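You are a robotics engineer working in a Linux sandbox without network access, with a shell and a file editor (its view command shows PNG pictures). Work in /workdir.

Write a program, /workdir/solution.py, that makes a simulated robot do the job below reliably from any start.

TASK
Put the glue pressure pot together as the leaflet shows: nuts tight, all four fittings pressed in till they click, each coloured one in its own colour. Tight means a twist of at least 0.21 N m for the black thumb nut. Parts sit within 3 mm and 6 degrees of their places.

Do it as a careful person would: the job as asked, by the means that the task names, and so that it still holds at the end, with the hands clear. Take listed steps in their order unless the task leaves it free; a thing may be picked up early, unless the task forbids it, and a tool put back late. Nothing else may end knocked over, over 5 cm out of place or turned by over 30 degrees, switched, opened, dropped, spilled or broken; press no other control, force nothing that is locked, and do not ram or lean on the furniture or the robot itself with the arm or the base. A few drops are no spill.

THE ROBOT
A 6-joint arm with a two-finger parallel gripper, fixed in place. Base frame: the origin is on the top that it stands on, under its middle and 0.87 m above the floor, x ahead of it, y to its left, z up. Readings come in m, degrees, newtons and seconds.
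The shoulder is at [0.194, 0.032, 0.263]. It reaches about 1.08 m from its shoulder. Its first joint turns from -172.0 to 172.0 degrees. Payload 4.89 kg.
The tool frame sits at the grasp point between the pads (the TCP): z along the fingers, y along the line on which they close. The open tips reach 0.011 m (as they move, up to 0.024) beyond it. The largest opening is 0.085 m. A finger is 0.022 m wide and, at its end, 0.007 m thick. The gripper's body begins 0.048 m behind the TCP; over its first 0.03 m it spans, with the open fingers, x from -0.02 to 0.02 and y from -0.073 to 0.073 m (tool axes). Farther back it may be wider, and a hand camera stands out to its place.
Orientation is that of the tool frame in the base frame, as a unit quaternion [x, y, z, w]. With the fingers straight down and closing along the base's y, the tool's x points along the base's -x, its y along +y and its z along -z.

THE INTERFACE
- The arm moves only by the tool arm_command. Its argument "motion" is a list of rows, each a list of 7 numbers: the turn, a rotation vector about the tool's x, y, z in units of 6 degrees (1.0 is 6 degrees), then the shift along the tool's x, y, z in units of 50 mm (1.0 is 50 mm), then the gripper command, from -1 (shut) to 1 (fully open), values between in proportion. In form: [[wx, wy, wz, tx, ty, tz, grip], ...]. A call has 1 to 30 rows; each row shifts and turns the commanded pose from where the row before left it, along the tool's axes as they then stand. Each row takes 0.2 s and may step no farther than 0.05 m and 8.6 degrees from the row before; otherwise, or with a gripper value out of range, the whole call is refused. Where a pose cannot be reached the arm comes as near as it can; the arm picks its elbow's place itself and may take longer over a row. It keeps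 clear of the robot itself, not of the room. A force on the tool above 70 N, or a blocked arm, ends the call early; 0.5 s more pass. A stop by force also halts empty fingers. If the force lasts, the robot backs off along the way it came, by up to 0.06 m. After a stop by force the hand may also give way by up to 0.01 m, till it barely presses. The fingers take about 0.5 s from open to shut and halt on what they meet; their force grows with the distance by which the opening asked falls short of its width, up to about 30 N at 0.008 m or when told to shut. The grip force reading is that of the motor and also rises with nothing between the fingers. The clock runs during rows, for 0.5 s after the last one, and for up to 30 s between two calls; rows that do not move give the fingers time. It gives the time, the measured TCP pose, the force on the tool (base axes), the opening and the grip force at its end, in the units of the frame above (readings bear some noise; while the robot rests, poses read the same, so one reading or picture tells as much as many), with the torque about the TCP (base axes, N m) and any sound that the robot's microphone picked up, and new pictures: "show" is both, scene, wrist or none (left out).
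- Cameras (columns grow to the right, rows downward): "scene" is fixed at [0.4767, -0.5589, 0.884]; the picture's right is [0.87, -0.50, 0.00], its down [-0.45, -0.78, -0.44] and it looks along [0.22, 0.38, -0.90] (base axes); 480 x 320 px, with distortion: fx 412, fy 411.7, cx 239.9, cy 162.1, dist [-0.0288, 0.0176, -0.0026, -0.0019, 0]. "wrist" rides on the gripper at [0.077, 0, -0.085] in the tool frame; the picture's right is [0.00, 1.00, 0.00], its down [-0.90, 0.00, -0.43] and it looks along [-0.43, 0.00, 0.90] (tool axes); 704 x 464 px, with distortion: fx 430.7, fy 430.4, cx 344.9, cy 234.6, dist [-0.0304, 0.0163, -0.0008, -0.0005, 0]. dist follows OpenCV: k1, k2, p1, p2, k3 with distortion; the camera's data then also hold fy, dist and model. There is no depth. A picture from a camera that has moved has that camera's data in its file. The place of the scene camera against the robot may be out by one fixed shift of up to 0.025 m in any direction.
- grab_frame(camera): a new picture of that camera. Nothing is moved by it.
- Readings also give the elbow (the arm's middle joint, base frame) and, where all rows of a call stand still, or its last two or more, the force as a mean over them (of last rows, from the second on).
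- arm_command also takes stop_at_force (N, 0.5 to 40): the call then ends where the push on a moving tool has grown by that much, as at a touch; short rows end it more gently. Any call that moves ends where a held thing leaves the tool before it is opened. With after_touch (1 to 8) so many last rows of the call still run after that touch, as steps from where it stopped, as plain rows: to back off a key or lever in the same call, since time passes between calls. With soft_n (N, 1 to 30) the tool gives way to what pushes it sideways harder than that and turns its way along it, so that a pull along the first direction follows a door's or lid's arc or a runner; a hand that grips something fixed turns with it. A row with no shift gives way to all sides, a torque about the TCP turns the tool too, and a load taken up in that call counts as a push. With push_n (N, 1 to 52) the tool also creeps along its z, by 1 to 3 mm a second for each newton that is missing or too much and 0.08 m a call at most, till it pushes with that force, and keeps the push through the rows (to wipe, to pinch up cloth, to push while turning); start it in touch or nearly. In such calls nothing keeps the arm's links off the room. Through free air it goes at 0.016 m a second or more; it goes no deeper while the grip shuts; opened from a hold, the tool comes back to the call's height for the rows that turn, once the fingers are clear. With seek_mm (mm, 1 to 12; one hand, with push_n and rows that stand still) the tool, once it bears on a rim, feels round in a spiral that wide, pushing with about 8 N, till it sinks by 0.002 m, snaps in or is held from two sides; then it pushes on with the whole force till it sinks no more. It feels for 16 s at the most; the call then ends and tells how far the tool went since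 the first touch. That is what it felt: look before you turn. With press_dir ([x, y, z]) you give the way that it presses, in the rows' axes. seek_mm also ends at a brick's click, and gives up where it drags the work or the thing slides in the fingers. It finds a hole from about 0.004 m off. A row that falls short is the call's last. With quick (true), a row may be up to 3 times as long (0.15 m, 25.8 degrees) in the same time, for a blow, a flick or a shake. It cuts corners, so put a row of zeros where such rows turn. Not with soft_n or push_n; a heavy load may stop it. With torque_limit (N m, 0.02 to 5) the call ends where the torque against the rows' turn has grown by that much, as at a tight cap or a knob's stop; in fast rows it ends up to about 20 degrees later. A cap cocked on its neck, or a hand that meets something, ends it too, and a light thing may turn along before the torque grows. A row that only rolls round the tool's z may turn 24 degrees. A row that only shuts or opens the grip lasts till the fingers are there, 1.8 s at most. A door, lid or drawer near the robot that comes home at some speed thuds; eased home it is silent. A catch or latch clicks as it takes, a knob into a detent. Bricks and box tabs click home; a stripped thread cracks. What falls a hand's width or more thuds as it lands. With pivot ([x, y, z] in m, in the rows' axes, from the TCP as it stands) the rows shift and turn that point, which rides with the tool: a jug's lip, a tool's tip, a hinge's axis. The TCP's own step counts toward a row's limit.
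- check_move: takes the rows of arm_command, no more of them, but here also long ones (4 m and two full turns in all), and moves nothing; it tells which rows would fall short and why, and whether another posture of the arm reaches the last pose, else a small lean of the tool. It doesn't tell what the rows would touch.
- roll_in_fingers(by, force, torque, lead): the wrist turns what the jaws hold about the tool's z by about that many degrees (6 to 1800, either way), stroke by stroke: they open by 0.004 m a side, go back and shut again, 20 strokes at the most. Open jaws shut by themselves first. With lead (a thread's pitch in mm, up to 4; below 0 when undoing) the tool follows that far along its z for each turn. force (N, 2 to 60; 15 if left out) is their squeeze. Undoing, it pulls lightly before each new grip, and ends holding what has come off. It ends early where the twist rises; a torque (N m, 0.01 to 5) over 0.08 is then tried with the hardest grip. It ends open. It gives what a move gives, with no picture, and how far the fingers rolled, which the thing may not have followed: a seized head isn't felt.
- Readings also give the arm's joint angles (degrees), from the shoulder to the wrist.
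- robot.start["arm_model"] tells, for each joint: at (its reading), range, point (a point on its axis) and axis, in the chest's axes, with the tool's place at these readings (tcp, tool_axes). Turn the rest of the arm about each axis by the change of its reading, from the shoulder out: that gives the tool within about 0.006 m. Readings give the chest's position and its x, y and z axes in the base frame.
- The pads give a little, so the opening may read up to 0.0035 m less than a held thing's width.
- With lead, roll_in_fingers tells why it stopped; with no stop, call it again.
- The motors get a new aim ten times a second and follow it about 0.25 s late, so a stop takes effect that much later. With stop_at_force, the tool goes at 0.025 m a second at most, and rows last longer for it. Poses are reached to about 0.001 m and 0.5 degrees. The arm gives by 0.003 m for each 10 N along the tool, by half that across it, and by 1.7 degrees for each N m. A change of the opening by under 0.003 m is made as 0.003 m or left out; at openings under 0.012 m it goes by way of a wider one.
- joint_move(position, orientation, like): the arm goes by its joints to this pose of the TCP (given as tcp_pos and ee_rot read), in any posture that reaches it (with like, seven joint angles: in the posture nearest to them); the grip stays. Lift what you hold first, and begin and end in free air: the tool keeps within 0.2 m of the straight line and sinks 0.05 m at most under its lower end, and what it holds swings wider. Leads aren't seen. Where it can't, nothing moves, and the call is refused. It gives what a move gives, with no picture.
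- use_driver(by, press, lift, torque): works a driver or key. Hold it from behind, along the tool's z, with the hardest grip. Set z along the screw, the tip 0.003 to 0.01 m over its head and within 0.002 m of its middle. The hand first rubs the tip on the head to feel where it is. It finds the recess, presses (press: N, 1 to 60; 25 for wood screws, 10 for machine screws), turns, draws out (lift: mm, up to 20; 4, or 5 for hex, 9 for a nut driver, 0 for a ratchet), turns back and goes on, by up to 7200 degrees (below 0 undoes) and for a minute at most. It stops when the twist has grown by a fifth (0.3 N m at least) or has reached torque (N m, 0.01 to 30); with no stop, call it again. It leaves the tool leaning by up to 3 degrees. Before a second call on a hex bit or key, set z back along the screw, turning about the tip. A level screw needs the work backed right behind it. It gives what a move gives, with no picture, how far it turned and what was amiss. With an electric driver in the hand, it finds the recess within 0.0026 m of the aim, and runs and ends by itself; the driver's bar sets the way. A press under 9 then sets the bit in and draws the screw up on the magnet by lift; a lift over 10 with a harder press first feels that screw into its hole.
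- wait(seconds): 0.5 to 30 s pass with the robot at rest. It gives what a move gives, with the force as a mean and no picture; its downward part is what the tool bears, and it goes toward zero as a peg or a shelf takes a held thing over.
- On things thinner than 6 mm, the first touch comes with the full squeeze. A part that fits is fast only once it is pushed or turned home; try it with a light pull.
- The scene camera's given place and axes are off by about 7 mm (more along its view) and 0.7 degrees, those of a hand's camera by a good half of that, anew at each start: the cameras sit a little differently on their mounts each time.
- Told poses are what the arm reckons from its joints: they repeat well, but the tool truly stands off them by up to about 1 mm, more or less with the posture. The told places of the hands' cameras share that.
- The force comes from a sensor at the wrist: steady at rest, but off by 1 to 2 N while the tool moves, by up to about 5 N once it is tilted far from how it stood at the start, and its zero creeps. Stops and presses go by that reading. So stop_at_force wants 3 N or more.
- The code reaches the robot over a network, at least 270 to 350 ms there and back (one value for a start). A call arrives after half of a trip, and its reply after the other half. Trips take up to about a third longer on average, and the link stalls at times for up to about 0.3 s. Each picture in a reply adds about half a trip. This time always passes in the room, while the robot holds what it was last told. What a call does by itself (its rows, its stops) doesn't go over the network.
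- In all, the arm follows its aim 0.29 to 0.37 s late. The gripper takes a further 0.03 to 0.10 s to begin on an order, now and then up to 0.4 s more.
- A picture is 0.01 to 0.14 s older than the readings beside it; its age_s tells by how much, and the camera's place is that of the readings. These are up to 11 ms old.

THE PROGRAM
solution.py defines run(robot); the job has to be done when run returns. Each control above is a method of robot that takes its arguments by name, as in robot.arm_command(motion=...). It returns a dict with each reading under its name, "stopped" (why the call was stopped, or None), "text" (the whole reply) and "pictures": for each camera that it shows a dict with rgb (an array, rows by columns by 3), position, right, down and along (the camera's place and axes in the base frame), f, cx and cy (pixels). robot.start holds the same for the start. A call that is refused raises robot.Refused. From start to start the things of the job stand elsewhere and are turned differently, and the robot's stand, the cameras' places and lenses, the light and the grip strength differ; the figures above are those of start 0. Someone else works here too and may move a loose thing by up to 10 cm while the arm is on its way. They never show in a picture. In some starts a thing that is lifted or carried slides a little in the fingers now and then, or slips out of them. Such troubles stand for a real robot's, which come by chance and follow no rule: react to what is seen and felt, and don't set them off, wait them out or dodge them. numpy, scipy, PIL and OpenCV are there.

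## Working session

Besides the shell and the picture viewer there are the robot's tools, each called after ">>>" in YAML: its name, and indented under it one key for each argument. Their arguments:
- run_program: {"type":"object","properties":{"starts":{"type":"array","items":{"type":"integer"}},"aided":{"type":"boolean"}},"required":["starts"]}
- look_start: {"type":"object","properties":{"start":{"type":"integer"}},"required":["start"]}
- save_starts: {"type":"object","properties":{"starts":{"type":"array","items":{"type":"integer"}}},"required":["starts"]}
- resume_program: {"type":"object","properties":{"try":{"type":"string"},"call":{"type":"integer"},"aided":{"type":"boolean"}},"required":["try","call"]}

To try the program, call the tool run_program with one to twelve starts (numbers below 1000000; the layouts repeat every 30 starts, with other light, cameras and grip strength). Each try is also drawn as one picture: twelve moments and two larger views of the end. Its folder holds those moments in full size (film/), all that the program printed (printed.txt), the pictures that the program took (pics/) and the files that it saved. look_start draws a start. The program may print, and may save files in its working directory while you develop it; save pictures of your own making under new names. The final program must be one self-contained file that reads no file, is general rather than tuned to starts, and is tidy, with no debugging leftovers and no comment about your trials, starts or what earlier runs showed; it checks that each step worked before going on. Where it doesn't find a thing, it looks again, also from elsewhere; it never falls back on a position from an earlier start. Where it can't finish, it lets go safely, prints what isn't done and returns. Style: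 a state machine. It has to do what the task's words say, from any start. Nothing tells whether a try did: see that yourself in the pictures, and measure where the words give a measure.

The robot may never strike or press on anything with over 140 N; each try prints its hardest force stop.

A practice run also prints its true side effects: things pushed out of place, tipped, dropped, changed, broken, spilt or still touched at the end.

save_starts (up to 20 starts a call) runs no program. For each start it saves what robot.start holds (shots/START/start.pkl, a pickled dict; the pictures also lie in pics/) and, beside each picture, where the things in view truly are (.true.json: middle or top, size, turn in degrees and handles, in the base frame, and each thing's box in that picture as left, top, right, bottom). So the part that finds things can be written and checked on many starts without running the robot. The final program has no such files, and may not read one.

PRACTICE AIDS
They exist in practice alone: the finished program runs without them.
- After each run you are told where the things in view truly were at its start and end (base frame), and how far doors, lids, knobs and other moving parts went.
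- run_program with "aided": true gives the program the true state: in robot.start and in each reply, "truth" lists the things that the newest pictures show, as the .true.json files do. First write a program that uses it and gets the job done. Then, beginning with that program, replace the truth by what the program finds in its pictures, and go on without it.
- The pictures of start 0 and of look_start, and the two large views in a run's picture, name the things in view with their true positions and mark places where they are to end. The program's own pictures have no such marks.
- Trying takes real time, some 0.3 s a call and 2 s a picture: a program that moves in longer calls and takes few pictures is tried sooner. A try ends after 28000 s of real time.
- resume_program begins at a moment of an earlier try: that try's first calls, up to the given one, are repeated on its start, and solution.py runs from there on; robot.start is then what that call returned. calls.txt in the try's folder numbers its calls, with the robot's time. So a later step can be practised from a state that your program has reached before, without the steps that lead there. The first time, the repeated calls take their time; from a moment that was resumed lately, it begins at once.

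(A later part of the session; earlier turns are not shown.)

View /workdir/tmp/o.png

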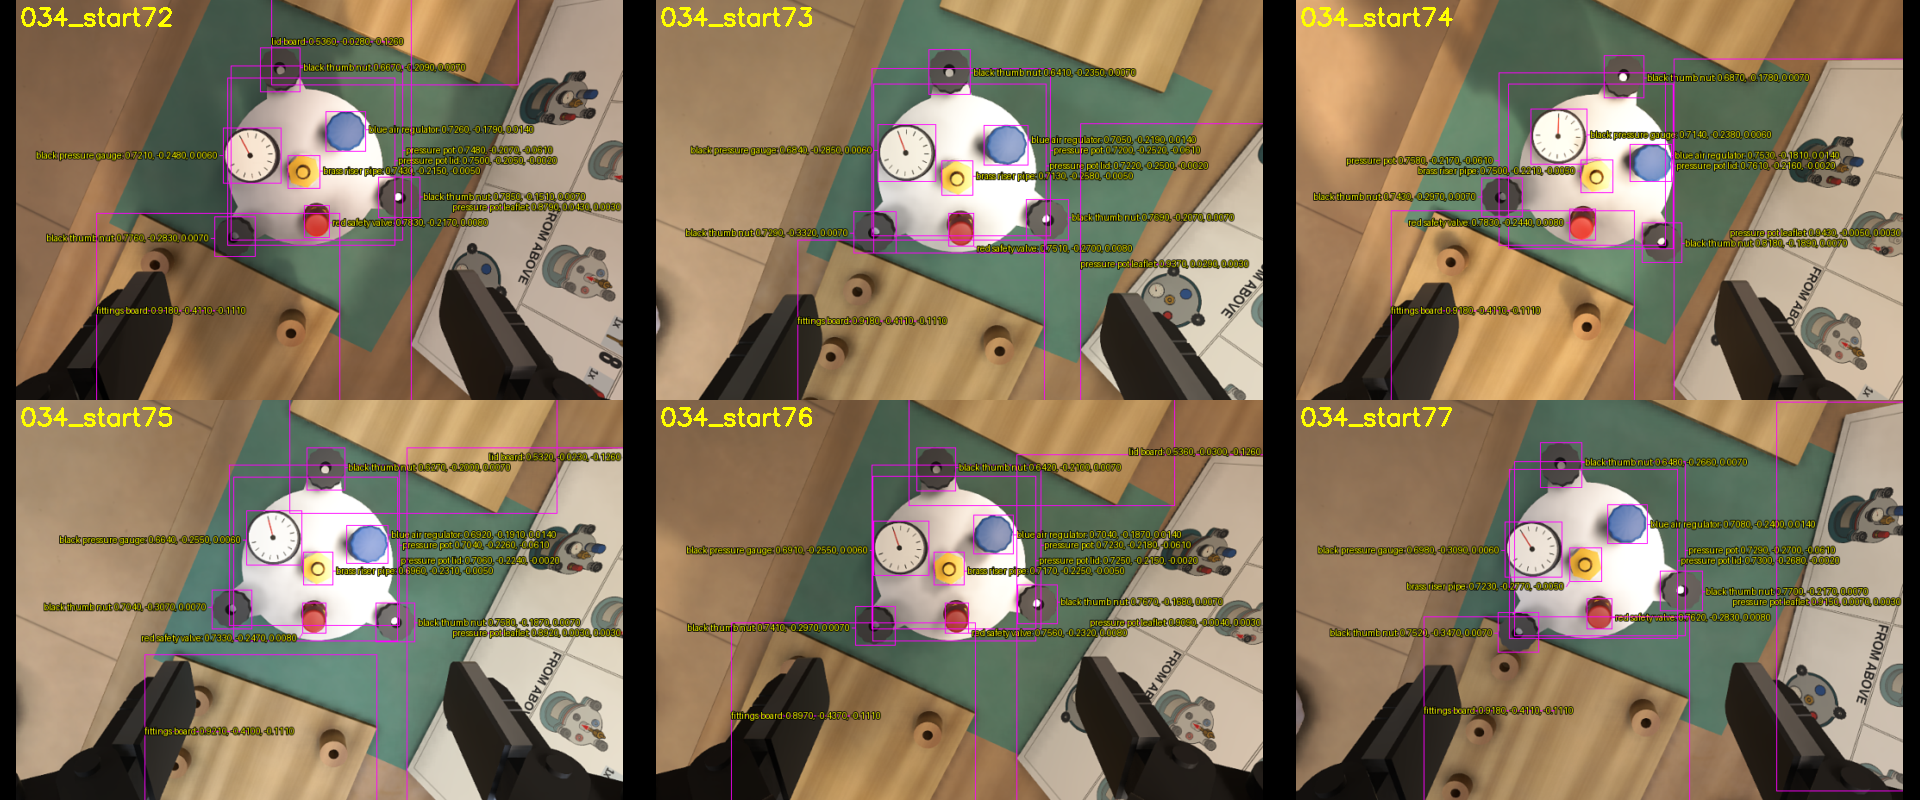

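```bash
cd /workdir && sed -n 150,260p src/c_shapes.py; sed -n 1,60p src/g_job.py
```

```text
HOLDER = Shape(Tube(16, -3, 11, bore=6))


@dataclass(frozen=True, eq=False)
class Kind:
    """A sort of part: what it looks like, how it can lie and where it is held. Lengths are in mm."""
    name: str
    shape: Shape
    colour: str             # it is spotted by a patch of this colour,
    patch: tuple            # at this place on it
    size: float             # and of this radius
    sure: float             # the rating from which on a picture is taken to show it
    plain: float = 0.26     # the share of its outline that has to show where it is expected
    period: float = 0       # the degrees after which it looks the same again; 0 if it is round
    rests: tuple = (0,)     # the tilts at which it can lie still
    width: float = 0        # it is held where it is this wide,
    hold: float = 0         # at this height
    aside: float = 0        # and this far from its axis,
    reach: float = 0        # with the finger tips this far beyond
    holder: Shape = None    # what it stands in at first

    @property
    def tilts(self):
        """The tilts that it may have if it leans on something."""
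        return sorted({*self.rests, *(tilt for tilt in range(0, max(self.rests), 15)
                                      if min(abs(np.subtract(self.rests, tilt))) > 8)})

    def span(self, grip):
        """How far it keeps the pads apart, held at this pose in the tool frame: across, or end to end."""
        return self.shape.height if abs(grip.axis[1]) > 0.7 else self.width * MM

    def spread(self, grip):
        """The opening to come down over it with."""
        return min(self.span(grip) + 14 * MM, WIDEST)

    def loosened(self, grip):
        """The opening to let go of it with."""
        return min(self.span(grip) + 8 * MM, WIDEST)


POT = Kind('pot', Shape(
    Tube(69.8, 0, 6, 'teal'), Tube(54.5, 6, 14, filler=True), Tube(54.5, 14, 110, 'teal', bore=50.1),
    Tube(23.1, 14, 20, 'steel', bore=18.9), Tube(63.9, 99, 105, 'teal', bore=54.4), *lugs(12.3, 99, 105, colour='teal'),
    *(Tube(3.9, 105, 136.4, face='steel', out=STUD_CIRCLE, at=at) for at in STUDS)),
    'teal', (0, 0, 90), 50, sure=0.25, period=120)
STRAINER = Kind('strainer', Shape(
    Tube(18, 0, 10, 'yellow', fillets=(3.5, 0)), Tube(17.1, 10, 66, 'mesh'), Tube(18, 66, 76, 'yellow', bore=8.8)),
    'yellow', (0, 0, 73), 18, sure=0.35, rests=(0, 90, 180), width=35, hold=68, reach=7)
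GASKET = Kind('gasket', Shape(Tube(63.5, 0, 8, 'red', bore=55.2)),
              'red', (0, 0, 6), 63, sure=0.25, rests=(0, 15, 30, 45, 60), width=8.3, hold=4, aside=59.3, reach=2)
LID = Kind('lid', Shape(
    Tube(63.8, 0, 8), Tube(13, 8, 30, bore=5.2), *lugs(12.4, 0, 8, bore=4.75, face='steel'),
    *(Tube(10.9, 8, 14, colour, bore=5.2, out=PORT_CIRCLE, at=at) for colour, at in PORTS.items())),
    'blue', (*heading(PORTS['blue'])[:2] * PORT_CIRCLE, 14), 11, sure=0.25, plain=0.52, period=360,
    width=26, hold=22, reach=8)
WASHER = Kind('washer', Shape(Tube(11, 0, 8, 'steel', bore=4.4), polished=True),
              'steel', (0, 0, 6), 11, sure=0.38, rests=(0, 90), width=22, hold=4.5, reach=2.5)
NUT = Kind('thumb nut', Shape(
    Tube(8.3, 0, 6, 'dark', bore=4.05), Tube(13.85, 6, 17, 'dark', bore=4.05, corners=12, peak=14.9)),
    'dark', (0, 0, 12), 14, sure=0.38, period=30, rests=(0, 44, 90, 180), width=29, hold=11.5, reach=6)
RISER = Kind('riser pipe', Shape(
    Tube(4.85, 0, 71.2), Tube(10.4, 71.2, 89.2, 'yellow', corners=6, peak=12),
    Tube(3.9, 89.2, 107, 'yellow', fillets=(0, 1.5))),
    'yellow', (0, 0, 85), 12, sure=0.3, period=60, rests=(0, 86), width=21, hold=80, reach=4,
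    holder=Shape(Tube(16, 0, 30, bore=6)))
REGULATOR = Kind('blue regulator', Shape(
    STEM, Tube(11.9, 13, 35.4), Tube(12.5, 35.4, 59, 'blue', corners=12, peak=13.1, fillets=(1.8, 2))),
    'blue', (0, 0, 50), 13, sure=0.3, period=30, rests=(0, 88, 180), width=26, hold=47, reach=9, holder=HOLDER)
GAUGE = Kind('black gauge', Shape(
    STEM, Tube(8, 13, 23.6, 'yellow', corners=6, peak=9.2), Tube(19.9, 23.6, 42.7, 'dark', fillets=(1.2, 1.2)),
    Tube(18.1, 42.7, 43, face='steel')),
    'steel', (0, 0, 40), 18, sure=0.42, rests=(0, 57, 90, 180), width=40, hold=33, reach=8, holder=HOLDER)
VALVE = Kind('red valve', Shape(
    STEM, Tube(8.66, 13, 22.8, 'yellow', corners=6, peak=10), Tube(8.85, 22.8, 47, 'red', fillets=(0, 2.5))),
    'red', (0, 0, 36), 10, sure=0.28, period=60, rests=(0, 91, 180), width=18, hold=35, reach=9, holder=HOLDER)


# ---------------------------------------------------------------- the job

@dataclass(frozen=True)
class Step:
    """A part and its seat on the pot. Lengths are in mm, the level from the pot's foot."""
    kind: Kind
    level: float
    entry: float
    out: float = 0
    at: float = 0
    drop: float = 0

    @property
    def pose(self):
        return Pose((heading(self.at) * self.out + UP * self.level) * MM)


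STEPS = (Step(STRAINER, 14, 6), Step(GASKET, 105, 5, drop=6), Step(LID, 113, 24),
         *(Step(WASHER, 121, 16, STUD_CIRCLE, at) for at in STUDS),
         *(Step(NUT, 136.3, 1, STUD_CIRCLE, at) for at in STUDS),
         Step(RISER, 71.5, 71),
         *(Step(kind, 114.5, 12, PORT_CIRCLE, PORTS[colour])
           for kind, colour in ((REGULATOR, 'blue'), (GAUGE, 'dark'), (VALVE, 'red'))))
FITTINGS = (RISER, REGULATOR, GAUGE, VALVE)
NUT_DOWN = 128.5 * MM
SNUG, TIGHT = 0.08, 0.4
SURE_ON_POT = 0.45
PATIENCE = 10

State = Enum('State', 'SURVEY ORIENT CALIBRATE TAKE_STOCK NEXT_STEP LOCATE SEARCH APPROACH GRASP CARRY AIM SEAT '
                      'THREAD PRESS RELEASE CHECK PRESS_TOP TIGHTEN BACK_OFF FIND_POT GIVE_UP FINISH')


class Job:
    """The state machine. Each state is a method that gives the next one, or raises a Setback."""

    def __init__(self, robot):
        self.robot, self.arm = robot, Arm(robot)
        self.bench = Bench(self.arm.tool.pos[2] - 0.05)
        self.planner = Planner(self.bench, self.arm.kinematics)
        self.steps, self.tightened, self.setbacks = list(STEPS), False, 0
        self.fallback = State.SURVEY    # where to go on after a setback
        self.views = []                 # of the whole bench
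        self.part = None                # that is being worked on
        self.shunned = []               # lines along which the fingers have been tried on it
        self.leads = None               # where it might be, once it is lost
        self.ledges = None              # edges of boards beside it
        self.beds = []                  # poses to lay it down in, if it can't be stood up from where it lies
        self.stage = 0                  # which of its berths it is bound for
        self.grip = None                # its pose in the tool frame
        self.origin = None              # the tool's pose when it was taken
        self.tried = False              # whether there has been a setback since then
        self.berth = self.goal = self.view = None

    def run(self):
        state = State.SURVEY
        while state:
            try:
                state = getattr(self, state.name.lower())()
            except (Setback, self.robot.Refused, ValueError, cv2.error) as trouble:
```

```bash
cd /workdir && sed -n 60,330p src/g_job.py
```

```text
            except (Setback, self.robot.Refused, ValueError, cv2.error) as trouble:
                print(f'{state.name}: {trouble}')
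                self.setbacks += 1
                state = (State.BACK_OFF if self.setbacks <= PATIENCE
                         else State.GIVE_UP if self.setbacks <= 2 * PATIENCE else self.report())

    # ---- helpers

    @property
    def step(self):
        return self.steps[0]

    @property
    def held(self):
        return self.arm.tool @ self.grip

    @property
    def load(self):
        """Points all over the hand, as it is and as it will be, and what it holds."""
        if self.arm.holding:
            return np.r_[hand_points(self.part.kind.loosened(self.grip)), self.grip(self.part.kind.shape.hull)]
        return np.concatenate([hand_points(width) for width in {round(self.arm.opening, 3), round(self.arm.width, 3)}])

    def go(self, tool, look=False):
        """Travel to a pose; where that lies under the lugs of the pot, come in from the side."""
        self.duck_out()
        aside = self.bench.way_out(tool(self.load))
        view = self.arm.travel(tool + aside, self.load, self.bench.tubes(), look and not aside.any())
        return self.arm.glide(tool, look) if aside.any() else view

    def duck_out(self):
        aside = self.bench.way_out(self.arm.tool(self.load))
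        if aside.any():
            low = self.arm.tool(self.load)[:, 2].min()
            raised = self.arm.tool + UP * max(0, self.bench.floor + HOVER - low)
            self.arm.arrive(between(self.arm.tool, raised, 0.01) + between(raised, raised + aside, 0.01), False)

    def rise(self):
        self.duck_out()
        self.arm.glide(self.arm.tool + UP * headroom(self.arm.tool(self.load), self.bench.tubes()))

    def look(self, target, yaw, distance, lean=0):
        return self.go(self.planner.viewpoint(target, yaw, distance, lean, self.load), look=True)

    def looks(self, wishes):
        """The views wished for, as far as there is a place to take them from."""
        for wish in wishes:
            try:
                tool = self.planner.viewpoint(*wish, self.load)
            except Setback:
                continue
            yield self.go(tool, look=True)

    def sweep(self, centre, offset=0):
        """Wide views of a place, and then of all round it."""
        self.arm.opening = WIDEST
        outward = self.arm.kinematics.bearing(centre)
        targets = [centre] + [centre + 0.26 * heading(outward + offset + 60 * k) for k in range(6)]
        return self.looks([(target, 0, 0.42, -15) for target in targets])

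    def track(self, view, in_the_way=()):
        """Follow the pot, which gives way when it is worked on. A mere glimpse of it tells only of large shifts."""
        base = self.bench.base
        shape = base.kind.shape
        others = [thing for thing in self.bench.around(base.middle, 0.08) if thing[0] is not shape] + list(in_the_way)
        poses = [fit([view], shape, pose, (3, 3, 1, 0.01, 0.01, 3), others)
                 for pose in (base.pose, settle(view, shape, base.pose, 8 * MM, 0, others, coloured=False)[1])]
        support, pose = ranked((view.support(shape, pose, others).mean(), pose) for pose in poses)[0]
        if support < 0.3:
            raise Setback('the pot is not where it was')
        if view.exposed(shape, pose, others) > 0.3 or length(pose.pos - base.pose.pos) > 4 * MM:
            self.bench.move_base(pose)

    def berths(self, stage):
        """Where the part may go: to its seat (stage 0), to stand on a free spot (1), or to lie on a roomy one (2)."""
        kind, homes = self.step.kind, self.bench.homes
        if stage == 0:
            return [Berth(self.bench.pot @ self.step.pose, self.step.entry, self.step.drop, final=True)]
        if stage == 1:
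            entry, drop = (kind.holder.height / MM, 3) if kind.holder else (0, 10)
            return [Berth(home.pose, entry, drop) for home in homes if home.kind.holder is kind.holder]
        if not self.beds and max(kind.rests) > 80:
            roomy = (STRAINER, GASKET) if kind is STRAINER else (LID, GASKET)
            self.beds = self.planner.beds(self.part, [home.pose.pos for home in homes if home.kind in roomy],
                                          self.berths(1))
        return [Berth(bed, 0, 10, tilt) for bed in self.beds for tilt in range(kind.rests[1], 181, 8)]

    def choose_berth(self):
        """Settle where the held part goes and how it is turned there, as it now lies in the fingers."""
        for self.stage in range(self.stage, 3):
            placing = self.planner.placing(self.part.kind, self.grip, self.berths(self.stage),
                                           self.goal or self.arm.tool, steady=0.3 if self.goal else 0.02)
            if placing:
                self.berth, self.goal = placing[1], placing[2] @ self.grip.inverse
                return
        raise Setback(f'there is no place to bring the {self.part.kind.name} to')

    def hunt(self, place):
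        """Parts of the kind wanted that are not accounted for: round a place, at the foot of the pot, all over."""
        kind, bench, tried = self.step.kind, self.bench, []
        top = bench.pot(UP * (121 if bench.base.kind is LID else self.step.level + 3) * MM)
        outward = self.arm.kinematics.bearing(top)
        foot = self.looks([(bench.pot.pos + 0.09 * heading(outward + angle), angle + 180, 0.27, 5)
                           for angle in range(0, 360, 60)])
        for number, view in enumerate(itertools.chain(self.sweep(place), foot, self.sweep(bench.pot.pos, 30))):
            others, (tilts, count) = bench.things(), (kind.rests, 8) if number < 7 else (kind.tilts, 12)
            below = find(view, kind, np.r_[place[:2], bench.floor - 3 * MM], 0.6, 12 * MM, tilts, others, count)
            above = (comb(view, kind, top, 0.07, others) if kind is WASHER
                     else find(view, kind, top, 0.08, tilts=tilts, others=others))
            for rating, pose in distinct(kind, below + [(rating * kind.sure / SURE_ON_POT, pose)
                                                        for rating, pose in above]):
                lead = Part(kind, pose)
                known = any(other.kind is kind and length((other.middle - lead.middle)[:2]) < 20 * MM
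                            for other in bench.loose + tried)
                free = self.arm.kinematics.reaches(lead.middle) and clearance(lead.middle[None], bench.leaflet) > 0
                if rating > 0.75 * kind.sure and free and not known:
                    tried.append(lead)
                    yield lead

    def lose(self, place):
        """Begin a search for the part, which was last known to be at this place."""
        self.bench.loose = [part for part in self.bench.loose if part is not self.part]
        self.leads, self.part, self.shunned = self.hunt(np.r_[place[:2], self.bench.floor]), None, []
        return State.SEARCH

    def in_seat(self, pose):
        """Whether a part at this pose sits where the present step wants it."""
        miss = (self.bench.pot @ self.step.pose).inverse @ pose
        centred = (length(miss.pos[:2]) < 15 * MM and abs(miss.yaw) < 11 if self.step.kind is LID
                   else length(miss.pos[:2]) < 2.5 * MM)
        return centred and abs(miss.pos[2]) < 2.5 * MM and miss.tilt < 3

    def enter(self, pose):
        """Count the part as one with the pot."""
        self.part, self.fallback = Part(self.step.kind, self.bench.pot.inverse @ pose.level), State.CHECK
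        self.bench.fitted.append(self.part)

    def tick_off(self, pose):
        """Take the part as seen in its seat. The lid, being over the studs, tells where the pot has given way to."""
        if self.step.kind is LID:
            self.bench.pot = (pose @ self.step.pose.inverse).level
        self.part.pose = self.bench.pot.inverse @ pose.level
        if self.step.kind in FITTINGS and not self.arm.clicked:
            return State.PRESS_TOP
        self.steps.pop(0)
        return State.NEXT_STEP

    def report(self):
        missing = [f'fit the {step.kind.name}' for step in self.steps] + ['tighten the nuts'] * (not self.tightened)
        print('Not done: ' + ', '.join(missing) + '.' if missing else 'The pressure pot is put together.')

    # ---- getting to know the bench

    def survey(self):
        """Find the pot where the scene camera looks, and take pictures all round it from high up."""
        scene = self.robot.start['pictures']['scene']
        hint = scene['position'] - np.array(scene['along']) * (scene['position'][2] + 0.05) / scene['along'][2]
        for view in self.sweep(hint):
            view.cast = self.arm.cast = view.balance()
            found = find(view, POT, hint, 0.35, spread=0.15, count=3)
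            if found and found[0][0] > POT.sure:
                self.bench.pot = found[0][1]
                self.bench.floor = self.bench.pot.pos[2] + LEAFLET_HEIGHT + 0.02
                self.views = list(self.sweep(self.bench.pot.pos))
                return State.ORIENT
        raise Setback('the pot is nowhere to be seen')

    def orient(self):
        """Tell the pot's front by its label, and the leaflet by the same tint of paper."""
        label = np.array([heading(LABEL + angle) * 54.6 + UP * z
                          for angle in range(-30, 31, 5) for z in (40, 45, 50)]) * MM
        watcher = self.robot.start['pictures']['scene']['position']
        for pot in sorted((self.bench.pot.spun(angle) for angle in (0, 120, 240)),
                          key=lambda pot: length(pot(label[19]) - watcher)):
            view = self.look(pot(UP * 0.07), pot.yaw + LABEL + 180 - self.arm.kinematics.bearing(pot.pos), 0.44, 5)
            pot = fit([view], POT.shape, settle(view, POT.shape, pot, 0.03, 0.03)[1], (5, 5, 10, 1, 1, 5))
            v, u, _ = view.pixels(pot(label))
            if view.rate(POT.shape, pot)[0] > POT.sure and view.colours[COLOURS.index('teal')][v, u].mean() < 0.4:
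                self.bench.pot = pot.level
                self.bench.floor = pot.pos[2] + 15 * MM
                self.views.append(view)
                self.bench.map_leaflet(self.views, np.median(view.tint[v, u], axis=0))
                return State.CALIBRATE
        raise Setback('the label of the pot is nowhere to be seen')

    def calibrate(self):
        """Learn how the camera truly sits on the hand, from views all round the lid."""
        def sight(view, place, reach):
            return max(find(view, LID, place, reach, spread=0.03, count=3),
                       default=(0, None), key=lambda entry: entry[0])

        rating, lid = max((sight(view, self.bench.pot.pos, 0.6) for view in self.views), key=lambda entry: entry[0])
        if rating < LID.sure:
            raise Setback('the lid is nowhere to be seen')
        views, poses = [], []
        for yaw, distance, lean in ((-130, 0.2, 0), (-50, 0.24, 10), (-10, 0.19, -20), (40, 0.2, 0), (130, 0.2, -10)):
            views.append(self.look(lid(LID.shape.middle), yaw, distance, lean))
            rating, pose = sight(views[-1], lid.pos, 0.15)
            if rating < LID.sure:
                raise Setback('the lid is not where it was')
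            poses.append(fit(views[-1:], LID.shape, pose, (5, 5, 10, 0.01, 0.01, 5)))
        change = np.r_[np.concatenate([np.c_[np.eye(3), -view.told.rot] for view in views]), 0.05 * np.eye(6)[3:]]
        rough = np.linalg.lstsq(change, np.r_[np.concatenate([pose.pos for pose in poses]), 0, 0, 0], rcond=None)[0]
        mount, lid = calibrate(views, LID.shape, Pose(rough[:3], poses[2].rot), Pose(rough[3:]),
                               (5, 4, 3, 3, 2, 2, 1.5, 1.5, 1.5))
        if min(view.support(LID.shape, lid).mean() for view in views) < 0.4:
            raise Setback('the views of the lid do not agree')
        self.arm.mount, self.bench.floor = mount, lid.pos[2]
        for view in self.views:
            view.camera = view.told @ mount
        self.fallback = State.TAKE_STOCK
        return State.TAKE_STOCK

    def take_stock(self):
        """Measure the pot, and list the loose parts. If any is missing, look round once more."""
        bench = self.bench
        views = [self.look(bench.pot(UP * 0.1), yaw, 0.24, -10) for yaw in (50, -50)]
        pot = settle(views[0], POT.shape, bench.pot, 0.03, 0.03)[1]
        rating, pot = triangulate(views, POT, pot)
        if rating < POT.sure:
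            raise Setback('the pot does not show clearly')
        bench.pot, wanted = pot, Counter(step.kind for step in STEPS)
        missing = [kind for kind in wanted if bench.take_stock(self.views, kind, wanted[kind]) < wanted[kind]]
        if missing:
            self.views += self.sweep(pot.pos, 30)
            for kind in missing:
                bench.take_stock(self.views, kind, wanted[kind])
        for part in bench.loose:
            if not part.kind.holder:
                part.pose.pos[2] = bench.floor
        bench.homes, self.views = list(bench.loose), []
        return State.NEXT_STEP

    # ---- fitting a part

    def next_step(self):
        """Go on with the leaflet's next step."""
        self.setbacks, self.arm.clicked = 0, False
        self.shunned, self.beds, self.leads, self.part = [], [], None, None
        if not self.steps:
            return State.FINISH
        if self.step.kind in FITTINGS and not self.tightened:
            self.fallback = State.TIGHTEN
            return State.TIGHTEN
        self.fallback = State.LOCATE
        known = [part for part in self.bench.loose if part.kind is self.step.kind]
        self.part = min(known, key=lambda part: length(part.middle - self.bench.pot.pos), default=None)
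        return State.LOCATE

    def locate(self):
        """Measure the part from two sides, or if it has strayed, from more of the sides that the pot leaves open."""
        if not self.part:
            return State.SEARCH if self.leads else self.lose(self.arm.tool.pos)
        bench, lead, kind = self.bench, self.part, self.part.kind
        stray, inward = lead not in bench.homes, bench.pot.pos - lead.middle
        facing = (bearing_of(inward) - self.arm.kinematics.bearing(lead.middle)
                  if stray and length(inward[:2]) < 0.16 else 0)
        distance, self.arm.opening = 0.26 if kind.shape.radius > 0.03 else 0.19, 50 * MM
        angles = (((-45, 1, -5), (45, 1, -5)) if not stray else
                  ((-80, 1.3, 0), (-25, 1, 15), (25, 1.5, -10), (80, 1, 5)) if length(inward[:2]) > 0.05 else
                  ((-80, 1.3, -10), (0, 1.3, -22), (80, 1.3, -10)))
        views = list(self.looks([(lead.middle, facing + yaw + 5 * self.setbacks, farther * distance, lean)
                                 for yaw, farther, lean in angles]))
        on_pot = lead.foot[2] > bench.floor + 0.05
        tilts = (0,) if not stray or on_pot and kind is WASHER else kind.tilts
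        rating, pose = identify(views, lead, stray, tilts, bench.around(lead.middle, but=lead))
        bench.loose = [part for part in bench.loose if part is not lead]
        if rating < (SURE_ON_POT if on_pot else kind.sure):
            return self.lose(lead.middle) if self.leads is None else State.SEARCH
        if kind is GAUGE and pose.tilt < 8:
            pose = pose.spun(needle_yaw(views[-1], pose) - pose.yaw)
```

```bash
cd /workdir && ls src; cat src/f_*.py
```

```text
a_geometry.py
b_hand.py
c_shapes.py
d_vision.py
e_arm.py
f_bench.py
g_job.py
z_debug.py
# ---------------------------------------------------------------- what stands on the bench

@dataclass(eq=False)
class Part:
    kind: Kind
    pose: Pose

    @property
    def middle(self):
        return self.pose(self.kind.shape.middle)

    @property
    def foot(self):
        """The point under its middle, on what it rests on."""
        return np.r_[self.middle[:2], self.pose(self.kind.shape.hull)[:, 2].min()]

    @property
    def top(self):
        return self.pose(self.kind.shape.hull)[:, 2].max()


def towers(shape, pose, skirt):
    """Upright tubes that enclose a shape, and reach down below its pieces by the skirt."""
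    if pose.tilt > 10:
        middle, hull = pose(shape.middle), pose(shape.hull)
        return [[*middle[:2], 0, np.linalg.norm((hull - middle)[:, :2], axis=1).max(), -9, hull[:, 2].max()]]
    tops = pose(shape.table[:, [0, 1, 5]])
    return np.c_[tops[:, :2], shape.table[:, 2:4], pose.pos[2] + shape.table[:, 4] - skirt, tops[:, 2]]


class Bench:
    def __init__(self, floor):
        self.floor = floor                  # the level of the boards
        self.pot = None
        self.fitted = []                    # parts, posed in the pot's frame
        self.loose = []
        self.homes = []                     # the loose parts as they first stood
        self.leaflet = np.zeros((0, 6))

    @property
    def assembly(self):
        return ([Part(POT, self.pot)] + [Part(part.kind, self.pot @ part.pose) for part in self.fitted]
                if self.pot else [])

    @property
    def base(self):
        """The part that tells best where the pot is: the lid once it is on, else the pot itself."""
        return next((part for part in self.assembly if part.kind is LID), Part(POT, self.pot))

    def move_base(self, pose):
        self.pot = (pose @ self.base.pose.inverse @ self.pot).level

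    def things(self, but=None):
        """(shape, pose) of all that is known, but for one part."""
        return ([(part.kind.shape, part.pose) for part in self.assembly + self.loose if part is not but]
                + [(home.kind.holder, home.pose) for home in self.homes if home.kind.holder])

    def around(self, place, reach=0.12, but=None):
        return [(shape, pose) for shape, pose in self.things(but)
                if length((pose.pos - place)[:2]) < reach + shape.radius]

    def tubes(self, floor=None, but=None, skirt=9.0):
        """All that the hand has to keep clear of, coming from above."""
        ground = [[0, 0, 0, 9, -9, self.floor if floor is None else floor]]
        return np.concatenate([ground, self.leaflet, *(towers(*thing, skirt) for thing in self.things(but))])

    def way_out(self, points):
        """The level shift that takes points out from under the lugs of the pot."""
        local = points - self.pot.pos if self.pot else np.zeros((0, 3))
        radial = np.hypot(local[:, 0], local[:, 1])
        under = local[(local[:, 2] < 95 * MM) & (radial > 52 * MM) & (radial < 92 * MM)] * [1, 1, 0]
        if not len(under):
            return np.zeros(3)
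        way = unit(under.mean(0))
        return way * (95 * MM - (under @ way).min())

    def ledges(self, views, part):
        """Tubes on the wood round a part that lies lower than the boards, for that may be the edge of one."""
        cells = np.r_[part.middle[:2], self.floor] + disc(0.056, 4 * MM)
        seen, wooden = np.zeros(len(cells), bool), np.full(len(cells), part.foot[2] < self.floor - 4 * MM)
        for view in views:
            v, u, shows = view.pixels(cells)
            shows &= view.unhidden(cells, self.around(part.middle))
            seen, wooden = seen | shows, wooden & ((view.tint[v, u, 0] > 0) | ~shows)
        return np.reshape([[x, y, 0, 2.5 * MM, -9, z] for x, y, z in cells[seen & wooden]], (-1, 6))

    def note(self, kind, pose):
        """Enter a loose part, in place of any of its kind that was known there."""
        part = Part(kind, pose)
        self.loose = [other for other in self.loose if other.kind is not kind
                      or length(other.middle - part.middle) > 1.5 * kind.shape.radius] + [part]
        return part

    def take_stock(self, views, kind, count):
        """Enter the parts of a kind that the views agree on best."""
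        self.loose = [part for part in self.loose if part.kind is not kind]
        place, others = np.r_[self.pot.pos[:2], self.floor], self.things()
        leads = [pose for view in views
                 for rating, pose in distinct(kind, find(view, kind, place, 0.6, count=count + 3))
                 if rating > 0.6 * kind.sure
                 and all(length((pose.pos - at.pos)[:2]) > shape.radius for shape, at in others)]
        agreed = distinct(kind, [triangulate(views, kind, pose, others) for pose in leads])
        return len([self.note(kind, pose) for rating, pose in agreed[:count] if rating > 0.6 * kind.sure])

    def map_leaflet(self, views, paper):
        """Fence off the largest patch of the bench that has the tint of paper in every view of it."""
        line = np.arange(-0.7, 0.7, 0.02)
        cells = self.pot.pos + np.stack(np.meshgrid(line, line, [0.0]), -1)[:, :, 0]
        seen, pale = np.zeros(cells.shape[:2], bool), np.ones(cells.shape[:2], bool)
        for view in views:
            v, u, shows = view.pixels(cells)
            share = cv2.blur((np.linalg.norm(view.tint - paper, axis=2) < 0.13).astype(np.float32), (15, 15))
            seen, pale = seen | shows, pale & ((share[v, u] > 0.3) | ~shows)
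        count, labels, sizes, _ = cv2.connectedComponentsWithStats((seen & pale).astype(np.uint8), connectivity=4)
        if count > 1 and sizes[1:, 4].max() > 80:
            patch = (labels == 1 + sizes[1:, 4].argmax()).astype(np.uint8)
            depth = cv2.distanceTransform(cv2.morphologyEx(patch, cv2.MORPH_CLOSE, np.ones((3, 3))),
                                          cv2.DIST_L2, 3) * 0.02
            self.leaflet = np.array([[*cell[:2], 0, 0.015, -9, cell[2] + min(LEAFLET_HEIGHT, 3 * inside)]
                                     for cell, inside in zip(cells[depth > 0], depth[depth > 0])])


# ---------------------------------------------------------------- choosing how to hold a part

STEEPEST = 62
HOVER = 12 * MM
LINK_RADIUS = 55 * MM


@dataclass(frozen=True)
class Berth:
    """A place to bring a part to. Lengths are in mm."""
    pose: Pose
    entry: float = 0    # how far above it the part has to be in line
    drop: float = 0     # from how far above it the part may be let go
    tilt: float = 0     # by how many degrees its top leans toward the pose's yaw
    final: bool = False


def cramp(gap):
    """What a narrow gap costs, as against degrees of lean."""
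    return math.inf if gap < 1.0 * MM else max(0.0, 6 - gap / MM) ** 2


def hover(tool, points, part):
    """The pose from which the hand comes straight down over a part."""
    return tool + UP * (part.top + HOVER - tool(points)[:, 2].min())


def grasps(part):
    """(cost, tool pose) for the ways to hold a part between the pads, with the finger tips off what it rests on."""
    kind, pose, lowest = part.kind, part.pose, part.foot[2] + 1.5 * MM
    if 20 < pose.tilt < 160:
        pitch = 90 if abs(pose.tilt - 90) < 6 and kind is not RISER else 180
        yaws = bearing_of(pose.axis) + np.arange(0, 360, pitch)
        rolls = [pose.axis * angle * DEG for angle in range(-60, 61, 12)]
    else:
        pitch = kind.period if 0 < kind.period < 100 else 15
        yaws, rolls = pose.yaw + np.arange(pitch / 2, 360, pitch), [align(UP * np.sign(pose.axis[2]), pose.axis)]
    for yaw, lean, roll in itertools.product(yaws, range(-60, 49, 4), rolls):
        rot, rolled = turn(roll) @ hand(yaw, lean), abs(roll @ pose.axis) > DEG
        span = kind.span(Pose(rot=rot.T @ pose.rot))
        endwise, end = span == kind.shape.height, tip(span)
        if endwise and rolled or abs(rot[2, 1]) > 0.5 or slant(rot) > STEEPEST:
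            continue
        place = part.middle if endwise else pose(UP * kind.hold * MM)
        corners = [[x, y, end] for x in (-11 * MM, 11 * MM) for y in (-span / 2 - 14 * MM, span / 2 + 14 * MM)]
        upward = unit(UP - rot[:, 1] * rot[2, 1])
        for side, (shift, spare) in itertools.product({kind.aside, -kind.aside}, ((0, 0), (5, 0), (-5, 0), (0, 6))):
            tool = Pose(place + rot @ [shift * MM, side * MM, kind.reach * MM - end], rot)
            sunk = lowest + spare * MM - tool(corners)[:, 2].min()
            if sunk > 0 and lean and not shift:
                tool += rot[:, 0] * np.clip(sunk / rot[2, 0], -7 * MM, 7 * MM)
                sunk -= 7 * MM * abs(rot[2, 0])
            tool += upward * max(sunk, 0) / upward[2]
            if not (shift or spare or rolled) or tool.inverse(place)[2] < end - 1.5 * MM:
                yield slant(rot) + 15 * endwise + 2 * (abs(shift) + spare) + 30 * abs(rot[2, 1]), tool


def placings(kind, grip, berth):
    """(cost, pose) for the ways to turn a part, held as grip tells, at a berth."""
    rot = hand(0) @ grip.rot
    yaw = bearing_of(rot[:, 2])
    rot = turn(align(rot[:, 2], about_z(yaw) @ turn([0, berth.tilt * DEG, 0]) @ UP)) @ rot
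    yaw = yaw if berth.tilt else Pose(rot=rot).yaw
    for spin in range(0, 360, 360 if kind is LID or berth.tilt else 15):
        turned = about_z(berth.pose.yaw + spin - yaw) @ rot
        askew = berth.final and spin % (360 if kind is GAUGE else kind.period or 15) > 0
        yield (4 * (berth.tilt - kind.rests[1]) if berth.tilt else 40 * askew,
               Pose(berth.pose.pos - Part(kind, Pose(rot=turned)).foot, turned))


class Planner:
    def __init__(self, bench, kinematics):
        self.bench, self.kinematics = bench, kinematics

    def posture(self, tool):
        """The joint angles for a pose, or None if the arm does not get there or would touch something."""
        within = length((tool(UP * -0.2) - self.kinematics.points[0])[:2]) < 1.0
        joints = self.kinematics.solve(tool) if within else None
        stand = [*self.kinematics.points[0, :2], 0, 0.175, -9, 0.11]
        padded = np.r_[self.bench.tubes(), [stand]] * [1, 1, 0, 1, 1, 1] + [0, 0, 0, LINK_RADIUS, 0, LINK_RADIUS]
        return joints if joints is not None and clearance(self.kinematics.spine(joints), padded) > 0 else None

    def placing(self, kind, grip, berths, tool, but=None, steady=0.02):
        """(cost, berth, pose of the part) for the best way to bring it to one of the berths, or None."""
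        options, best = [], (math.inf,)
        for berth in berths:
            for cost, pose in placings(kind, grip, berth):
                goal = pose @ grip.inverse
                lean = slant(goal.rot)
                if lean > (12 if berth.final and kind is NUT else STEEPEST):
                    break
                cost += lean + steady * length(turn_of(goal.rot @ tool.rot.T)) / DEG + 30 * length(goal.pos - tool.pos)
                options.append((cost, berth, pose, goal))
        tubes = self.bench.tubes(but=but) if options else None
        for cost, berth, pose, goal in sorted(options, key=lambda option: option[0]):
            if cost >= best[0]:
                break
            points = goal(hand_points(kind.loosened(grip)))
            cost += cramp(clearance(points + UP * berth.drop * MM, tubes))
            if cost < best[0] and not berth.final:
                cost += 2 * max(0, tubes[0, 5] - points[:, 2].min()) / MM
                cost += cramp(clearance((pose + UP * (berth.entry + 6 * bool(berth.entry)) * MM)(kind.shape.hull),
                                        tubes[1:]))
            joints = self.posture(goal) if cost < best[0] else None
            if joints is not None and not (berth.final and kind is NUT
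                                           and joints[5] > self.kinematics.limits[5, 1] - 255 * DEG):
                best = cost, berth, pose
        return best if best[0] < math.inf else None

    def grasp(self, part, berths, shunned=(), ledges=()):
        """The best tool pose to take a part with so that it can be brought to one of the berths, or None."""
        kind, bench, best, onward = part.kind, self.bench, (math.inf, None), {}
        outward, ground = self.kinematics.bearing(part.middle), part.foot[2] - 6 * MM
        towering, overhanging = bench.tubes(ground, part), bench.tubes(ground, part, part.top - ground + HOVER)
        options = [(cost + 0.04 * abs(wrap(split(tool.rot)[0] - outward))
                    + 60 * sum(abs(tool.rot[:, 1] @ line) > 0.9 for line in shunned), tool)
                   for cost, tool in grasps(part)]
        for cost, tool in sorted(options, key=lambda option: option[0]):
            if cost >= best[0]:
                break
            grip = tool.inverse @ part.pose
            points = hand_points(kind.spread(grip))
            cost += cramp(clearance(tool(points), overhanging))
            if cost < best[0]:
                above = hover(tool, points, part)(points)
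                cost += cramp(min(clearance(grip.inverse(points), kind.shape.table),
                                  clearance(above + bench.way_out(above), towering)))
            if cost < best[0] and len(ledges):
                cost += min(30, cramp(clearance(tool(points), ledges) + 3 * MM))
            if cost < best[0] and self.posture(tool) is not None:
                alike = tuple(np.r_[grip.rot.ravel(), 100 * grip.pos].round(1) if berths[0].final
                              else grip.axis.round(1))
                if alike not in onward:
                    onward[alike] = self.placing(kind, grip, berths, tool, part)
                if onward[alike] and cost + onward[alike][0] / 2 < best[0]:
                    best = cost + onward[alike][0] / 2, tool
        return best[1]

    def beds(self, part, spots, berths):
        """The spots and yaws to lay a part down with, so that it can be taken from there to one of the berths."""
        def will_do(spot, yaw):
            rot = about_z(yaw) @ turn([0, part.kind.rests[1] * DEG, 0])
            part.pose = Pose(spot - Part(part.kind, Pose(rot=rot)).foot, rot)
            return self.grasp(part, berths) is not None

        present, yaws = part.pose, range(0, 360, 30)
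        good = [(spot, [yaw for yaw in yaws if will_do(spot, yaw)]) for spot in spots]
        part.pose = present
        return [Pose(spot, about_z(yaw + 15)) for spot, some in good for yaw in some if (yaw + 30) % 360 in some]

    def viewpoint(self, target, yaw, distance, lean, points):
        """A free pose from which the camera sees the target, as near as can be to the one asked for."""
        outward, tubes = self.kinematics.bearing(target), self.bench.tubes() * [1, 1, 0, 1, 1, 1]
        for farther, outward_lean, swing in itertools.product((1, 1.25, 1.6), (0, 10, 20, 30, 40, -10),
                                                              (0, 20, -20, 40, -40)):
            rot = turn(heading(outward - 90) * outward_lean * DEG) @ hand(outward + yaw + swing, lean)
            tool = Pose(target - rot @ (SIGHT * distance * farther + CAMERA), rot)
            free = clearance(tool(points), tubes) > 15 * MM and not self.bench.way_out(tool(points)).any()
            if free and self.posture(tool) is not None:
                return tool
        raise Setback('there is no free place to look from')
```

>>> run_program:
  starts: [78,79,80,81,82,83]

```text
start 78: the program ran to its end; ended at 1357 s after 239 calls; force stops 0; side effects: none; picture: runs/035_start78/film.png
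truly, at the start (base frame, m): pressure pot middle [0.724, -0.247, -0.061], turned -24.0 degrees; glue strainer middle [0.851, -0.354, -0.084], turned -46.0 degrees; lid gasket middle [0.977, -0.419, -0.118], turned -46.0 degrees; pressure pot lid middle [0.544, 0.029, -0.107], turned -45.0 degrees; thick washer middle [0.584, -0.12, -0.118], turned -45.0 degrees; thick washer middle [0.628, -0.076, -0.118], turned -45.0 degrees; thick washer middle [0.672, -0.032, -0.118], turned -45.0 degrees; black thumb nut middle [0.405, -0.033, -0.113], turned -45.0 degrees; black thumb nut middle [0.453, -0.081, -0.113], turned -45.0 degrees; black thumb nut middle [0.501, -0.129, -0.113], turned -45.0 degrees; blue air regulator middle [0.793, -0.416, -0.089], turned -46.0 degrees; black pressure gauge middle [0.852, -0.477, -0.097], turned -46.0 degrees; red safety valve middle [0.912, -0.538, -0.095], turned -46.0 degrees; brass riser pipe middle [0.912, -0.294, -0.068], turned -46.0 degrees
truly, at the end (base frame, m): pressure pot middle [0.723, -0.247, -0.061], turned -24.0 degrees; lid gasket middle [0.719, -0.257, -0.021], turned 24.0 degrees; pressure pot lid middle [0.724, -0.245, -0.002], turned -24.0 degrees; black thumb nut middle [0.764, -0.317, 0.007], turned -32.0 degrees; black thumb nut middle [0.644, -0.264, 0.007], turned -23.0 degrees; black thumb nut middle [0.75, -0.186, 0.007], turned -8.0 degrees; blue air regulator middle [0.695, -0.224, 0.014], turned -54.0 degrees; black pressure gauge middle [0.703, -0.292, 0.006], turned -24.0 degrees; red safety valve middle [0.759, -0.251, 0.008], turned -23.0 degrees; brass riser pipe middle [0.719, -0.256, -0.005], turned -24.0 degrees; pressure pot leaflet middle [0.917, -0.022, 0.003], turned -42.0 degrees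; fittings board middle [0.913, -0.418, -0.111], turned -46.0 degrees
The pressure pot is put together.

start 79: the program ran to its end; ended at 1441 s after 248 calls; force stops 0; side effects: none; picture: runs/035_start79/film.png
truly, at the start (base frame, m): pressure pot middle [0.744, -0.222, -0.061], turned -22.0 degrees; glue strainer middle [0.854, -0.348, -0.084], turned -45.0 degrees; lid gasket middle [0.981, -0.412, -0.118], turned -45.0 degrees; pressure pot lid middle [0.532, 0.028, -0.107], turned -40.0 degrees; thick washer middle [0.583, -0.117, -0.118], turned -40.0 degrees; thick washer middle [0.624, -0.07, -0.118], turned -40.0 degrees; thick washer middle [0.664, -0.023, -0.118], turned -40.0 degrees; black thumb nut middle [0.398, -0.044, -0.113], turned -40.0 degrees; black thumb nut middle [0.45, -0.089, -0.113], turned -40.0 degrees; black thumb nut middle [0.502, -0.133, -0.113], turned -40.0 degrees; blue air regulator middle [0.798, -0.412, -0.089], turned -45.0 degrees; black pressure gauge middle [0.858, -0.472, -0.097], turned -45.0 degrees; red safety valve middle [0.918, -0.532, -0.095], turned -45.0 degrees; brass riser pipe middle [0.914, -0.288, -0.068], turned -45.0 degrees; lid board middle [0.528, -0.031, -0.126], turned -40.0 degrees
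truly, at the end (base frame, m): pressure pot middle [0.742, -0.221, -0.061], turned -22.0 degrees; lid gasket middle [0.739, -0.23, -0.021], turned 26.0 degrees; pressure pot lid middle [0.743, -0.217, -0.002], turned -22.0 degrees; black thumb nut middle [0.785, -0.29, 0.007], turned -32.0 degrees; black thumb nut middle [0.663, -0.24, 0.007], turned 65.0 degrees; black thumb nut middle [0.767, -0.159, 0.007], turned 21.0 degrees; blue air regulator middle [0.714, -0.197, 0.014], turned -53.0 degrees; black pressure gauge middle [0.723, -0.266, 0.006], turned -20.0 degrees; red safety valve middle [0.778, -0.223, 0.008], turned -23.0 degrees; brass riser pipe middle [0.738, -0.229, -0.005], turned -23.0 degrees; pressure pot leaflet middle [0.955, 0.01, 0.003], turned -40.0 degrees; fittings board middle [0.918, -0.412, -0.111], turned -45.0 degrees
CARRY: the part slipped out of the fingers
The pressure pot is put together.

start 80: the program ran to its end; ended at 1367 s after 237 calls; force stops 0; side effects: none; picture: runs/035_start80/film.png
truly, at the start (base frame, m): pressure pot middle [0.708, -0.225, -0.061], turned -14.0 degrees; glue strainer middle [0.854, -0.348, -0.084], turned -45.0 degrees; lid gasket middle [0.982, -0.411, -0.118], turned -45.0 degrees; pressure pot lid middle [0.544, 0.029, -0.107], turned -45.0 degrees; thick washer middle [0.584, -0.12, -0.118], turned -45.0 degrees; thick washer middle [0.628, -0.076, -0.118], turned -45.0 degrees; thick washer middle [0.672, -0.032, -0.118], turned -45.0 degrees; black thumb nut middle [0.405, -0.033, -0.113], turned -45.0 degrees; black thumb nut middle [0.453, -0.081, -0.113], turned -45.0 degrees; black thumb nut middle [0.501, -0.129, -0.113], turned -45.0 degrees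; blue air regulator middle [0.798, -0.411, -0.089], turned -45.0 degrees; black pressure gauge middle [0.858, -0.471, -0.097], turned -45.0 degrees; red safety valve middle [0.918, -0.532, -0.095], turned -45.0 degrees; brass riser pipe middle [0.914, -0.288, -0.068], turned -45.0 degrees; lid board middle [0.536, -0.03, -0.126], turned -45.0 degrees; pressure pot leaflet middle [0.843, 0.045, 0.003], turned -49.0 degrees
truly, at the end (base frame, m): pressure pot middle [0.706, -0.225, -0.061], turned -13.0 degrees; pressure pot lid middle [0.707, -0.222, -0.002], turned -13.0 degrees; black thumb nut middle [0.76, -0.286, 0.007], turned -15.0 degrees; black thumb nut middle [0.632, -0.256, 0.007], turned -14.0 degrees; black thumb nut middle [0.722, -0.16, 0.007], turned -15.0 degrees; blue air regulator middle [0.675, -0.207, 0.014], turned -44.0 degrees; black pressure gauge middle [0.695, -0.273, 0.006], turned -13.0 degrees; red safety valve middle [0.743, -0.223, 0.008], turned -12.0 degrees; brass riser pipe middle [0.704, -0.234, -0.005], turned -73.0 degrees; pressure pot leaflet middle [0.843, 0.045, 0.003], turned -49.0 degrees; fittings board middle [0.918, -0.411, -0.111], turned -45.0 degrees; lid board middle [0.536, -0.03, -0.126], turned -45.0 degrees
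The pressure pot is put together.

start 81: the program ran to its end; ended at 1405 s after 239 calls; force stops 0; side effects: none; picture: runs/035_start81/film.png
truly, at the start (base frame, m): pressure pot middle [0.732, -0.198, -0.061], turned -62.0 degrees; glue strainer middle [0.854, -0.348, -0.084], turned -45.0 degrees; lid gasket middle [0.982, -0.411, -0.118], turned -45.0 degrees; pressure pot lid middle [0.544, 0.029, -0.107], turned -45.0 degrees; thick washer middle [0.584, -0.12, -0.118], turned -45.0 degrees; thick washer middle [0.628, -0.076, -0.118], turned -45.0 degrees; thick washer middle [0.672, -0.032, -0.118], turned -45.0 degrees; black thumb nut middle [0.405, -0.033, -0.113], turned -45.0 degrees; black thumb nut middle [0.453, -0.081, -0.113], turned -45.0 degrees; black thumb nut middle [0.501, -0.129, -0.113], turned -45.0 degrees; blue air regulator middle [0.798, -0.411, -0.089], turned -45.0 degrees; black pressure gauge middle [0.858, -0.471, -0.097], turned -45.0 degrees; red safety valve middle [0.918, -0.532, -0.095], turned -45.0 degrees; brass riser pipe middle [0.914, -0.288, -0.068], turned -45.0 degrees
truly, at the end (base frame, m): pressure pot middle [0.73, -0.196, -0.061], turned -62.0 degrees; lid gasket middle [0.721, -0.201, -0.021], turned 29.0 degrees; pressure pot lid middle [0.732, -0.195, -0.002], turned -62.0 degrees; black thumb nut middle [0.719, -0.276, 0.007], turned -3.0 degrees; black thumb nut middle [0.657, -0.16, 0.007], turned -3.0 degrees; black thumb nut middle [0.789, -0.165, 0.007], turned -16.0 degrees; blue air regulator middle [0.723, -0.161, 0.014], turned -61.0 degrees; black pressure gauge middle [0.686, -0.22, 0.006], turned -58.0 degrees; red safety valve middle [0.756, -0.222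, 0.008], turned -61.0 degrees; brass riser pipe middle [0.722, -0.201, -0.005], turned -62.0 degrees; pressure pot leaflet middle [0.874, 0.067, 0.003], turned -53.0 degrees; fittings board middle [0.918, -0.411, -0.111], turned -45.0 degrees; lid board middle [0.536, -0.03, -0.126], turned -45.0 degrees
The pressure pot is put together.

start 82: the program ran to its end; ended at 1326 s after 235 calls; force stops 0; side effects: none; picture: runs/035_start82/film.png
truly, at the start (base frame, m): pressure pot middle [0.711, -0.207, -0.061], turned -58.0 degrees; glue strainer middle [0.852, -0.348, -0.084], turned -44.0 degrees; lid gasket middle [0.981, -0.408, -0.118], turned -44.0 degrees; pressure pot lid middle [0.544, 0.029, -0.107], turned -45.0 degrees; thick washer middle [0.584, -0.12, -0.118], turned -45.0 degrees; thick washer middle [0.628, -0.076, -0.118], turned -45.0 degrees; thick washer middle [0.672, -0.032, -0.118], turned -45.0 degrees; black thumb nut middle [0.405, -0.033, -0.113], turned -45.0 degrees; black thumb nut middle [0.453, -0.081, -0.113], turned -45.0 degrees; black thumb nut middle [0.501, -0.129, -0.113], turned -45.0 degrees; blue air regulator middle [0.797, -0.412, -0.089], turned -44.0 degrees; black pressure gauge middle [0.858, -0.471, -0.097], turned -44.0 degrees; red safety valve middle [0.92, -0.53, -0.095], turned -44.0 degrees; brass riser pipe middle [0.911, -0.286, -0.068], turned -44.0 degrees; lid board middle [0.536, -0.03, -0.126], turned -45.0 degrees; pressure pot leaflet middle [0.889, 0.05, 0.003], turned -54.0 degrees
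truly, at the end (base frame, m): pressure pot middle [0.708, -0.205, -0.061], turned -59.0 degrees; lid gasket middle [0.701, -0.21, -0.021], turned 35.0 degrees; pressure pot lid middle [0.711, -0.203, -0.002], turned -59.0 degrees; black thumb nut middle [0.702, -0.285, 0.007], turned -37.0 degrees; black thumb nut middle [0.634, -0.173, 0.007], turned -6.0 degrees; black thumb nut middle [0.765, -0.17, 0.007], turned -3.0 degrees; blue air regulator middle [0.7, -0.17, 0.014], turned -55.0 degrees; black pressure gauge middle [0.666, -0.23, 0.006], turned -61.0 degrees; red safety valve middle [0.735, -0.229, 0.008], turned -60.0 degrees; brass riser pipe middle [0.7, -0.21, -0.005], turned -60.0 degrees; pressure pot leaflet middle [0.889, 0.05, 0.003], turned -54.0 degrees; fittings board middle [0.917, -0.41, -0.111], turned -44.0 degrees; lid board middle [0.536, -0.03, -0.126], turned -45.0 degrees
The pressure pot is put together.

start 83: the program ran to its end; ended at 1435 s after 252 calls; force stops 0; side effects: none; picture: runs/035_start83/film.png
truly, at the start (base frame, m): pressure pot middle [0.747, -0.218, -0.061], turned -34.0 degrees; glue strainer middle [0.847, -0.354, -0.084], turned -43.0 degrees; lid gasket middle [0.977, -0.413, -0.118], turned -43.0 degrees; pressure pot lid middle [0.544, 0.028, -0.107], turned -45.0 degrees; thick washer middle [0.584, -0.12, -0.118], turned -45.0 degrees; thick washer middle [0.628, -0.076, -0.118], turned -45.0 degrees; thick washer middle [0.672, -0.033, -0.118], turned -45.0 degrees; black thumb nut middle [0.405, -0.033, -0.113], turned -45.0 degrees; black thumb nut middle [0.453, -0.081, -0.113], turned -45.0 degrees; black thumb nut middle [0.501, -0.129, -0.113], turned -45.0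 degrees; blue air regulator middle [0.793, -0.419, -0.089], turned -43.0 degrees; black pressure gauge middle [0.856, -0.477, -0.097], turned -43.0 degrees; red safety valve middle [0.918, -0.535, -0.095], turned -43.0 degrees; brass riser pipe middle [0.905, -0.292, -0.068], turned -43.0 degrees; lid board middle [0.536, -0.03, -0.126], turned -45.0 degrees
truly, at the end (base frame, m): pressure pot middle [0.746, -0.218, -0.061], turned -34.0 degrees; lid gasket middle [0.741, -0.226, -0.021], turned 14.0 degrees; pressure pot lid middle [0.748, -0.216, -0.002], turned -34.0 degrees; black thumb nut middle [0.774, -0.294, 0.007], turned -3.0 degrees; black thumb nut middle [0.665, -0.221, 0.007], turned -2.0 degrees; black thumb nut middle [0.783, -0.163, 0.007], turned 19.0 degrees; blue air regulator middle [0.724, -0.19, 0.014], turned -34.0 degrees; black pressure gauge middle [0.719, -0.259, 0.006], turned -33.0 degrees; red safety valve middle [0.782, -0.229, 0.008], turned -33.0 degrees; brass riser pipe middle [0.742, -0.226, -0.005], turned -34.0 degrees; pressure pot leaflet middle [0.961, 0.011, 0.003], turned -38.0 degrees; fittings board middle [0.913, -0.415, -0.111], turned -43.0 degrees
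CARRY: the part slipped out of the fingers
The pressure pot is put together.
```

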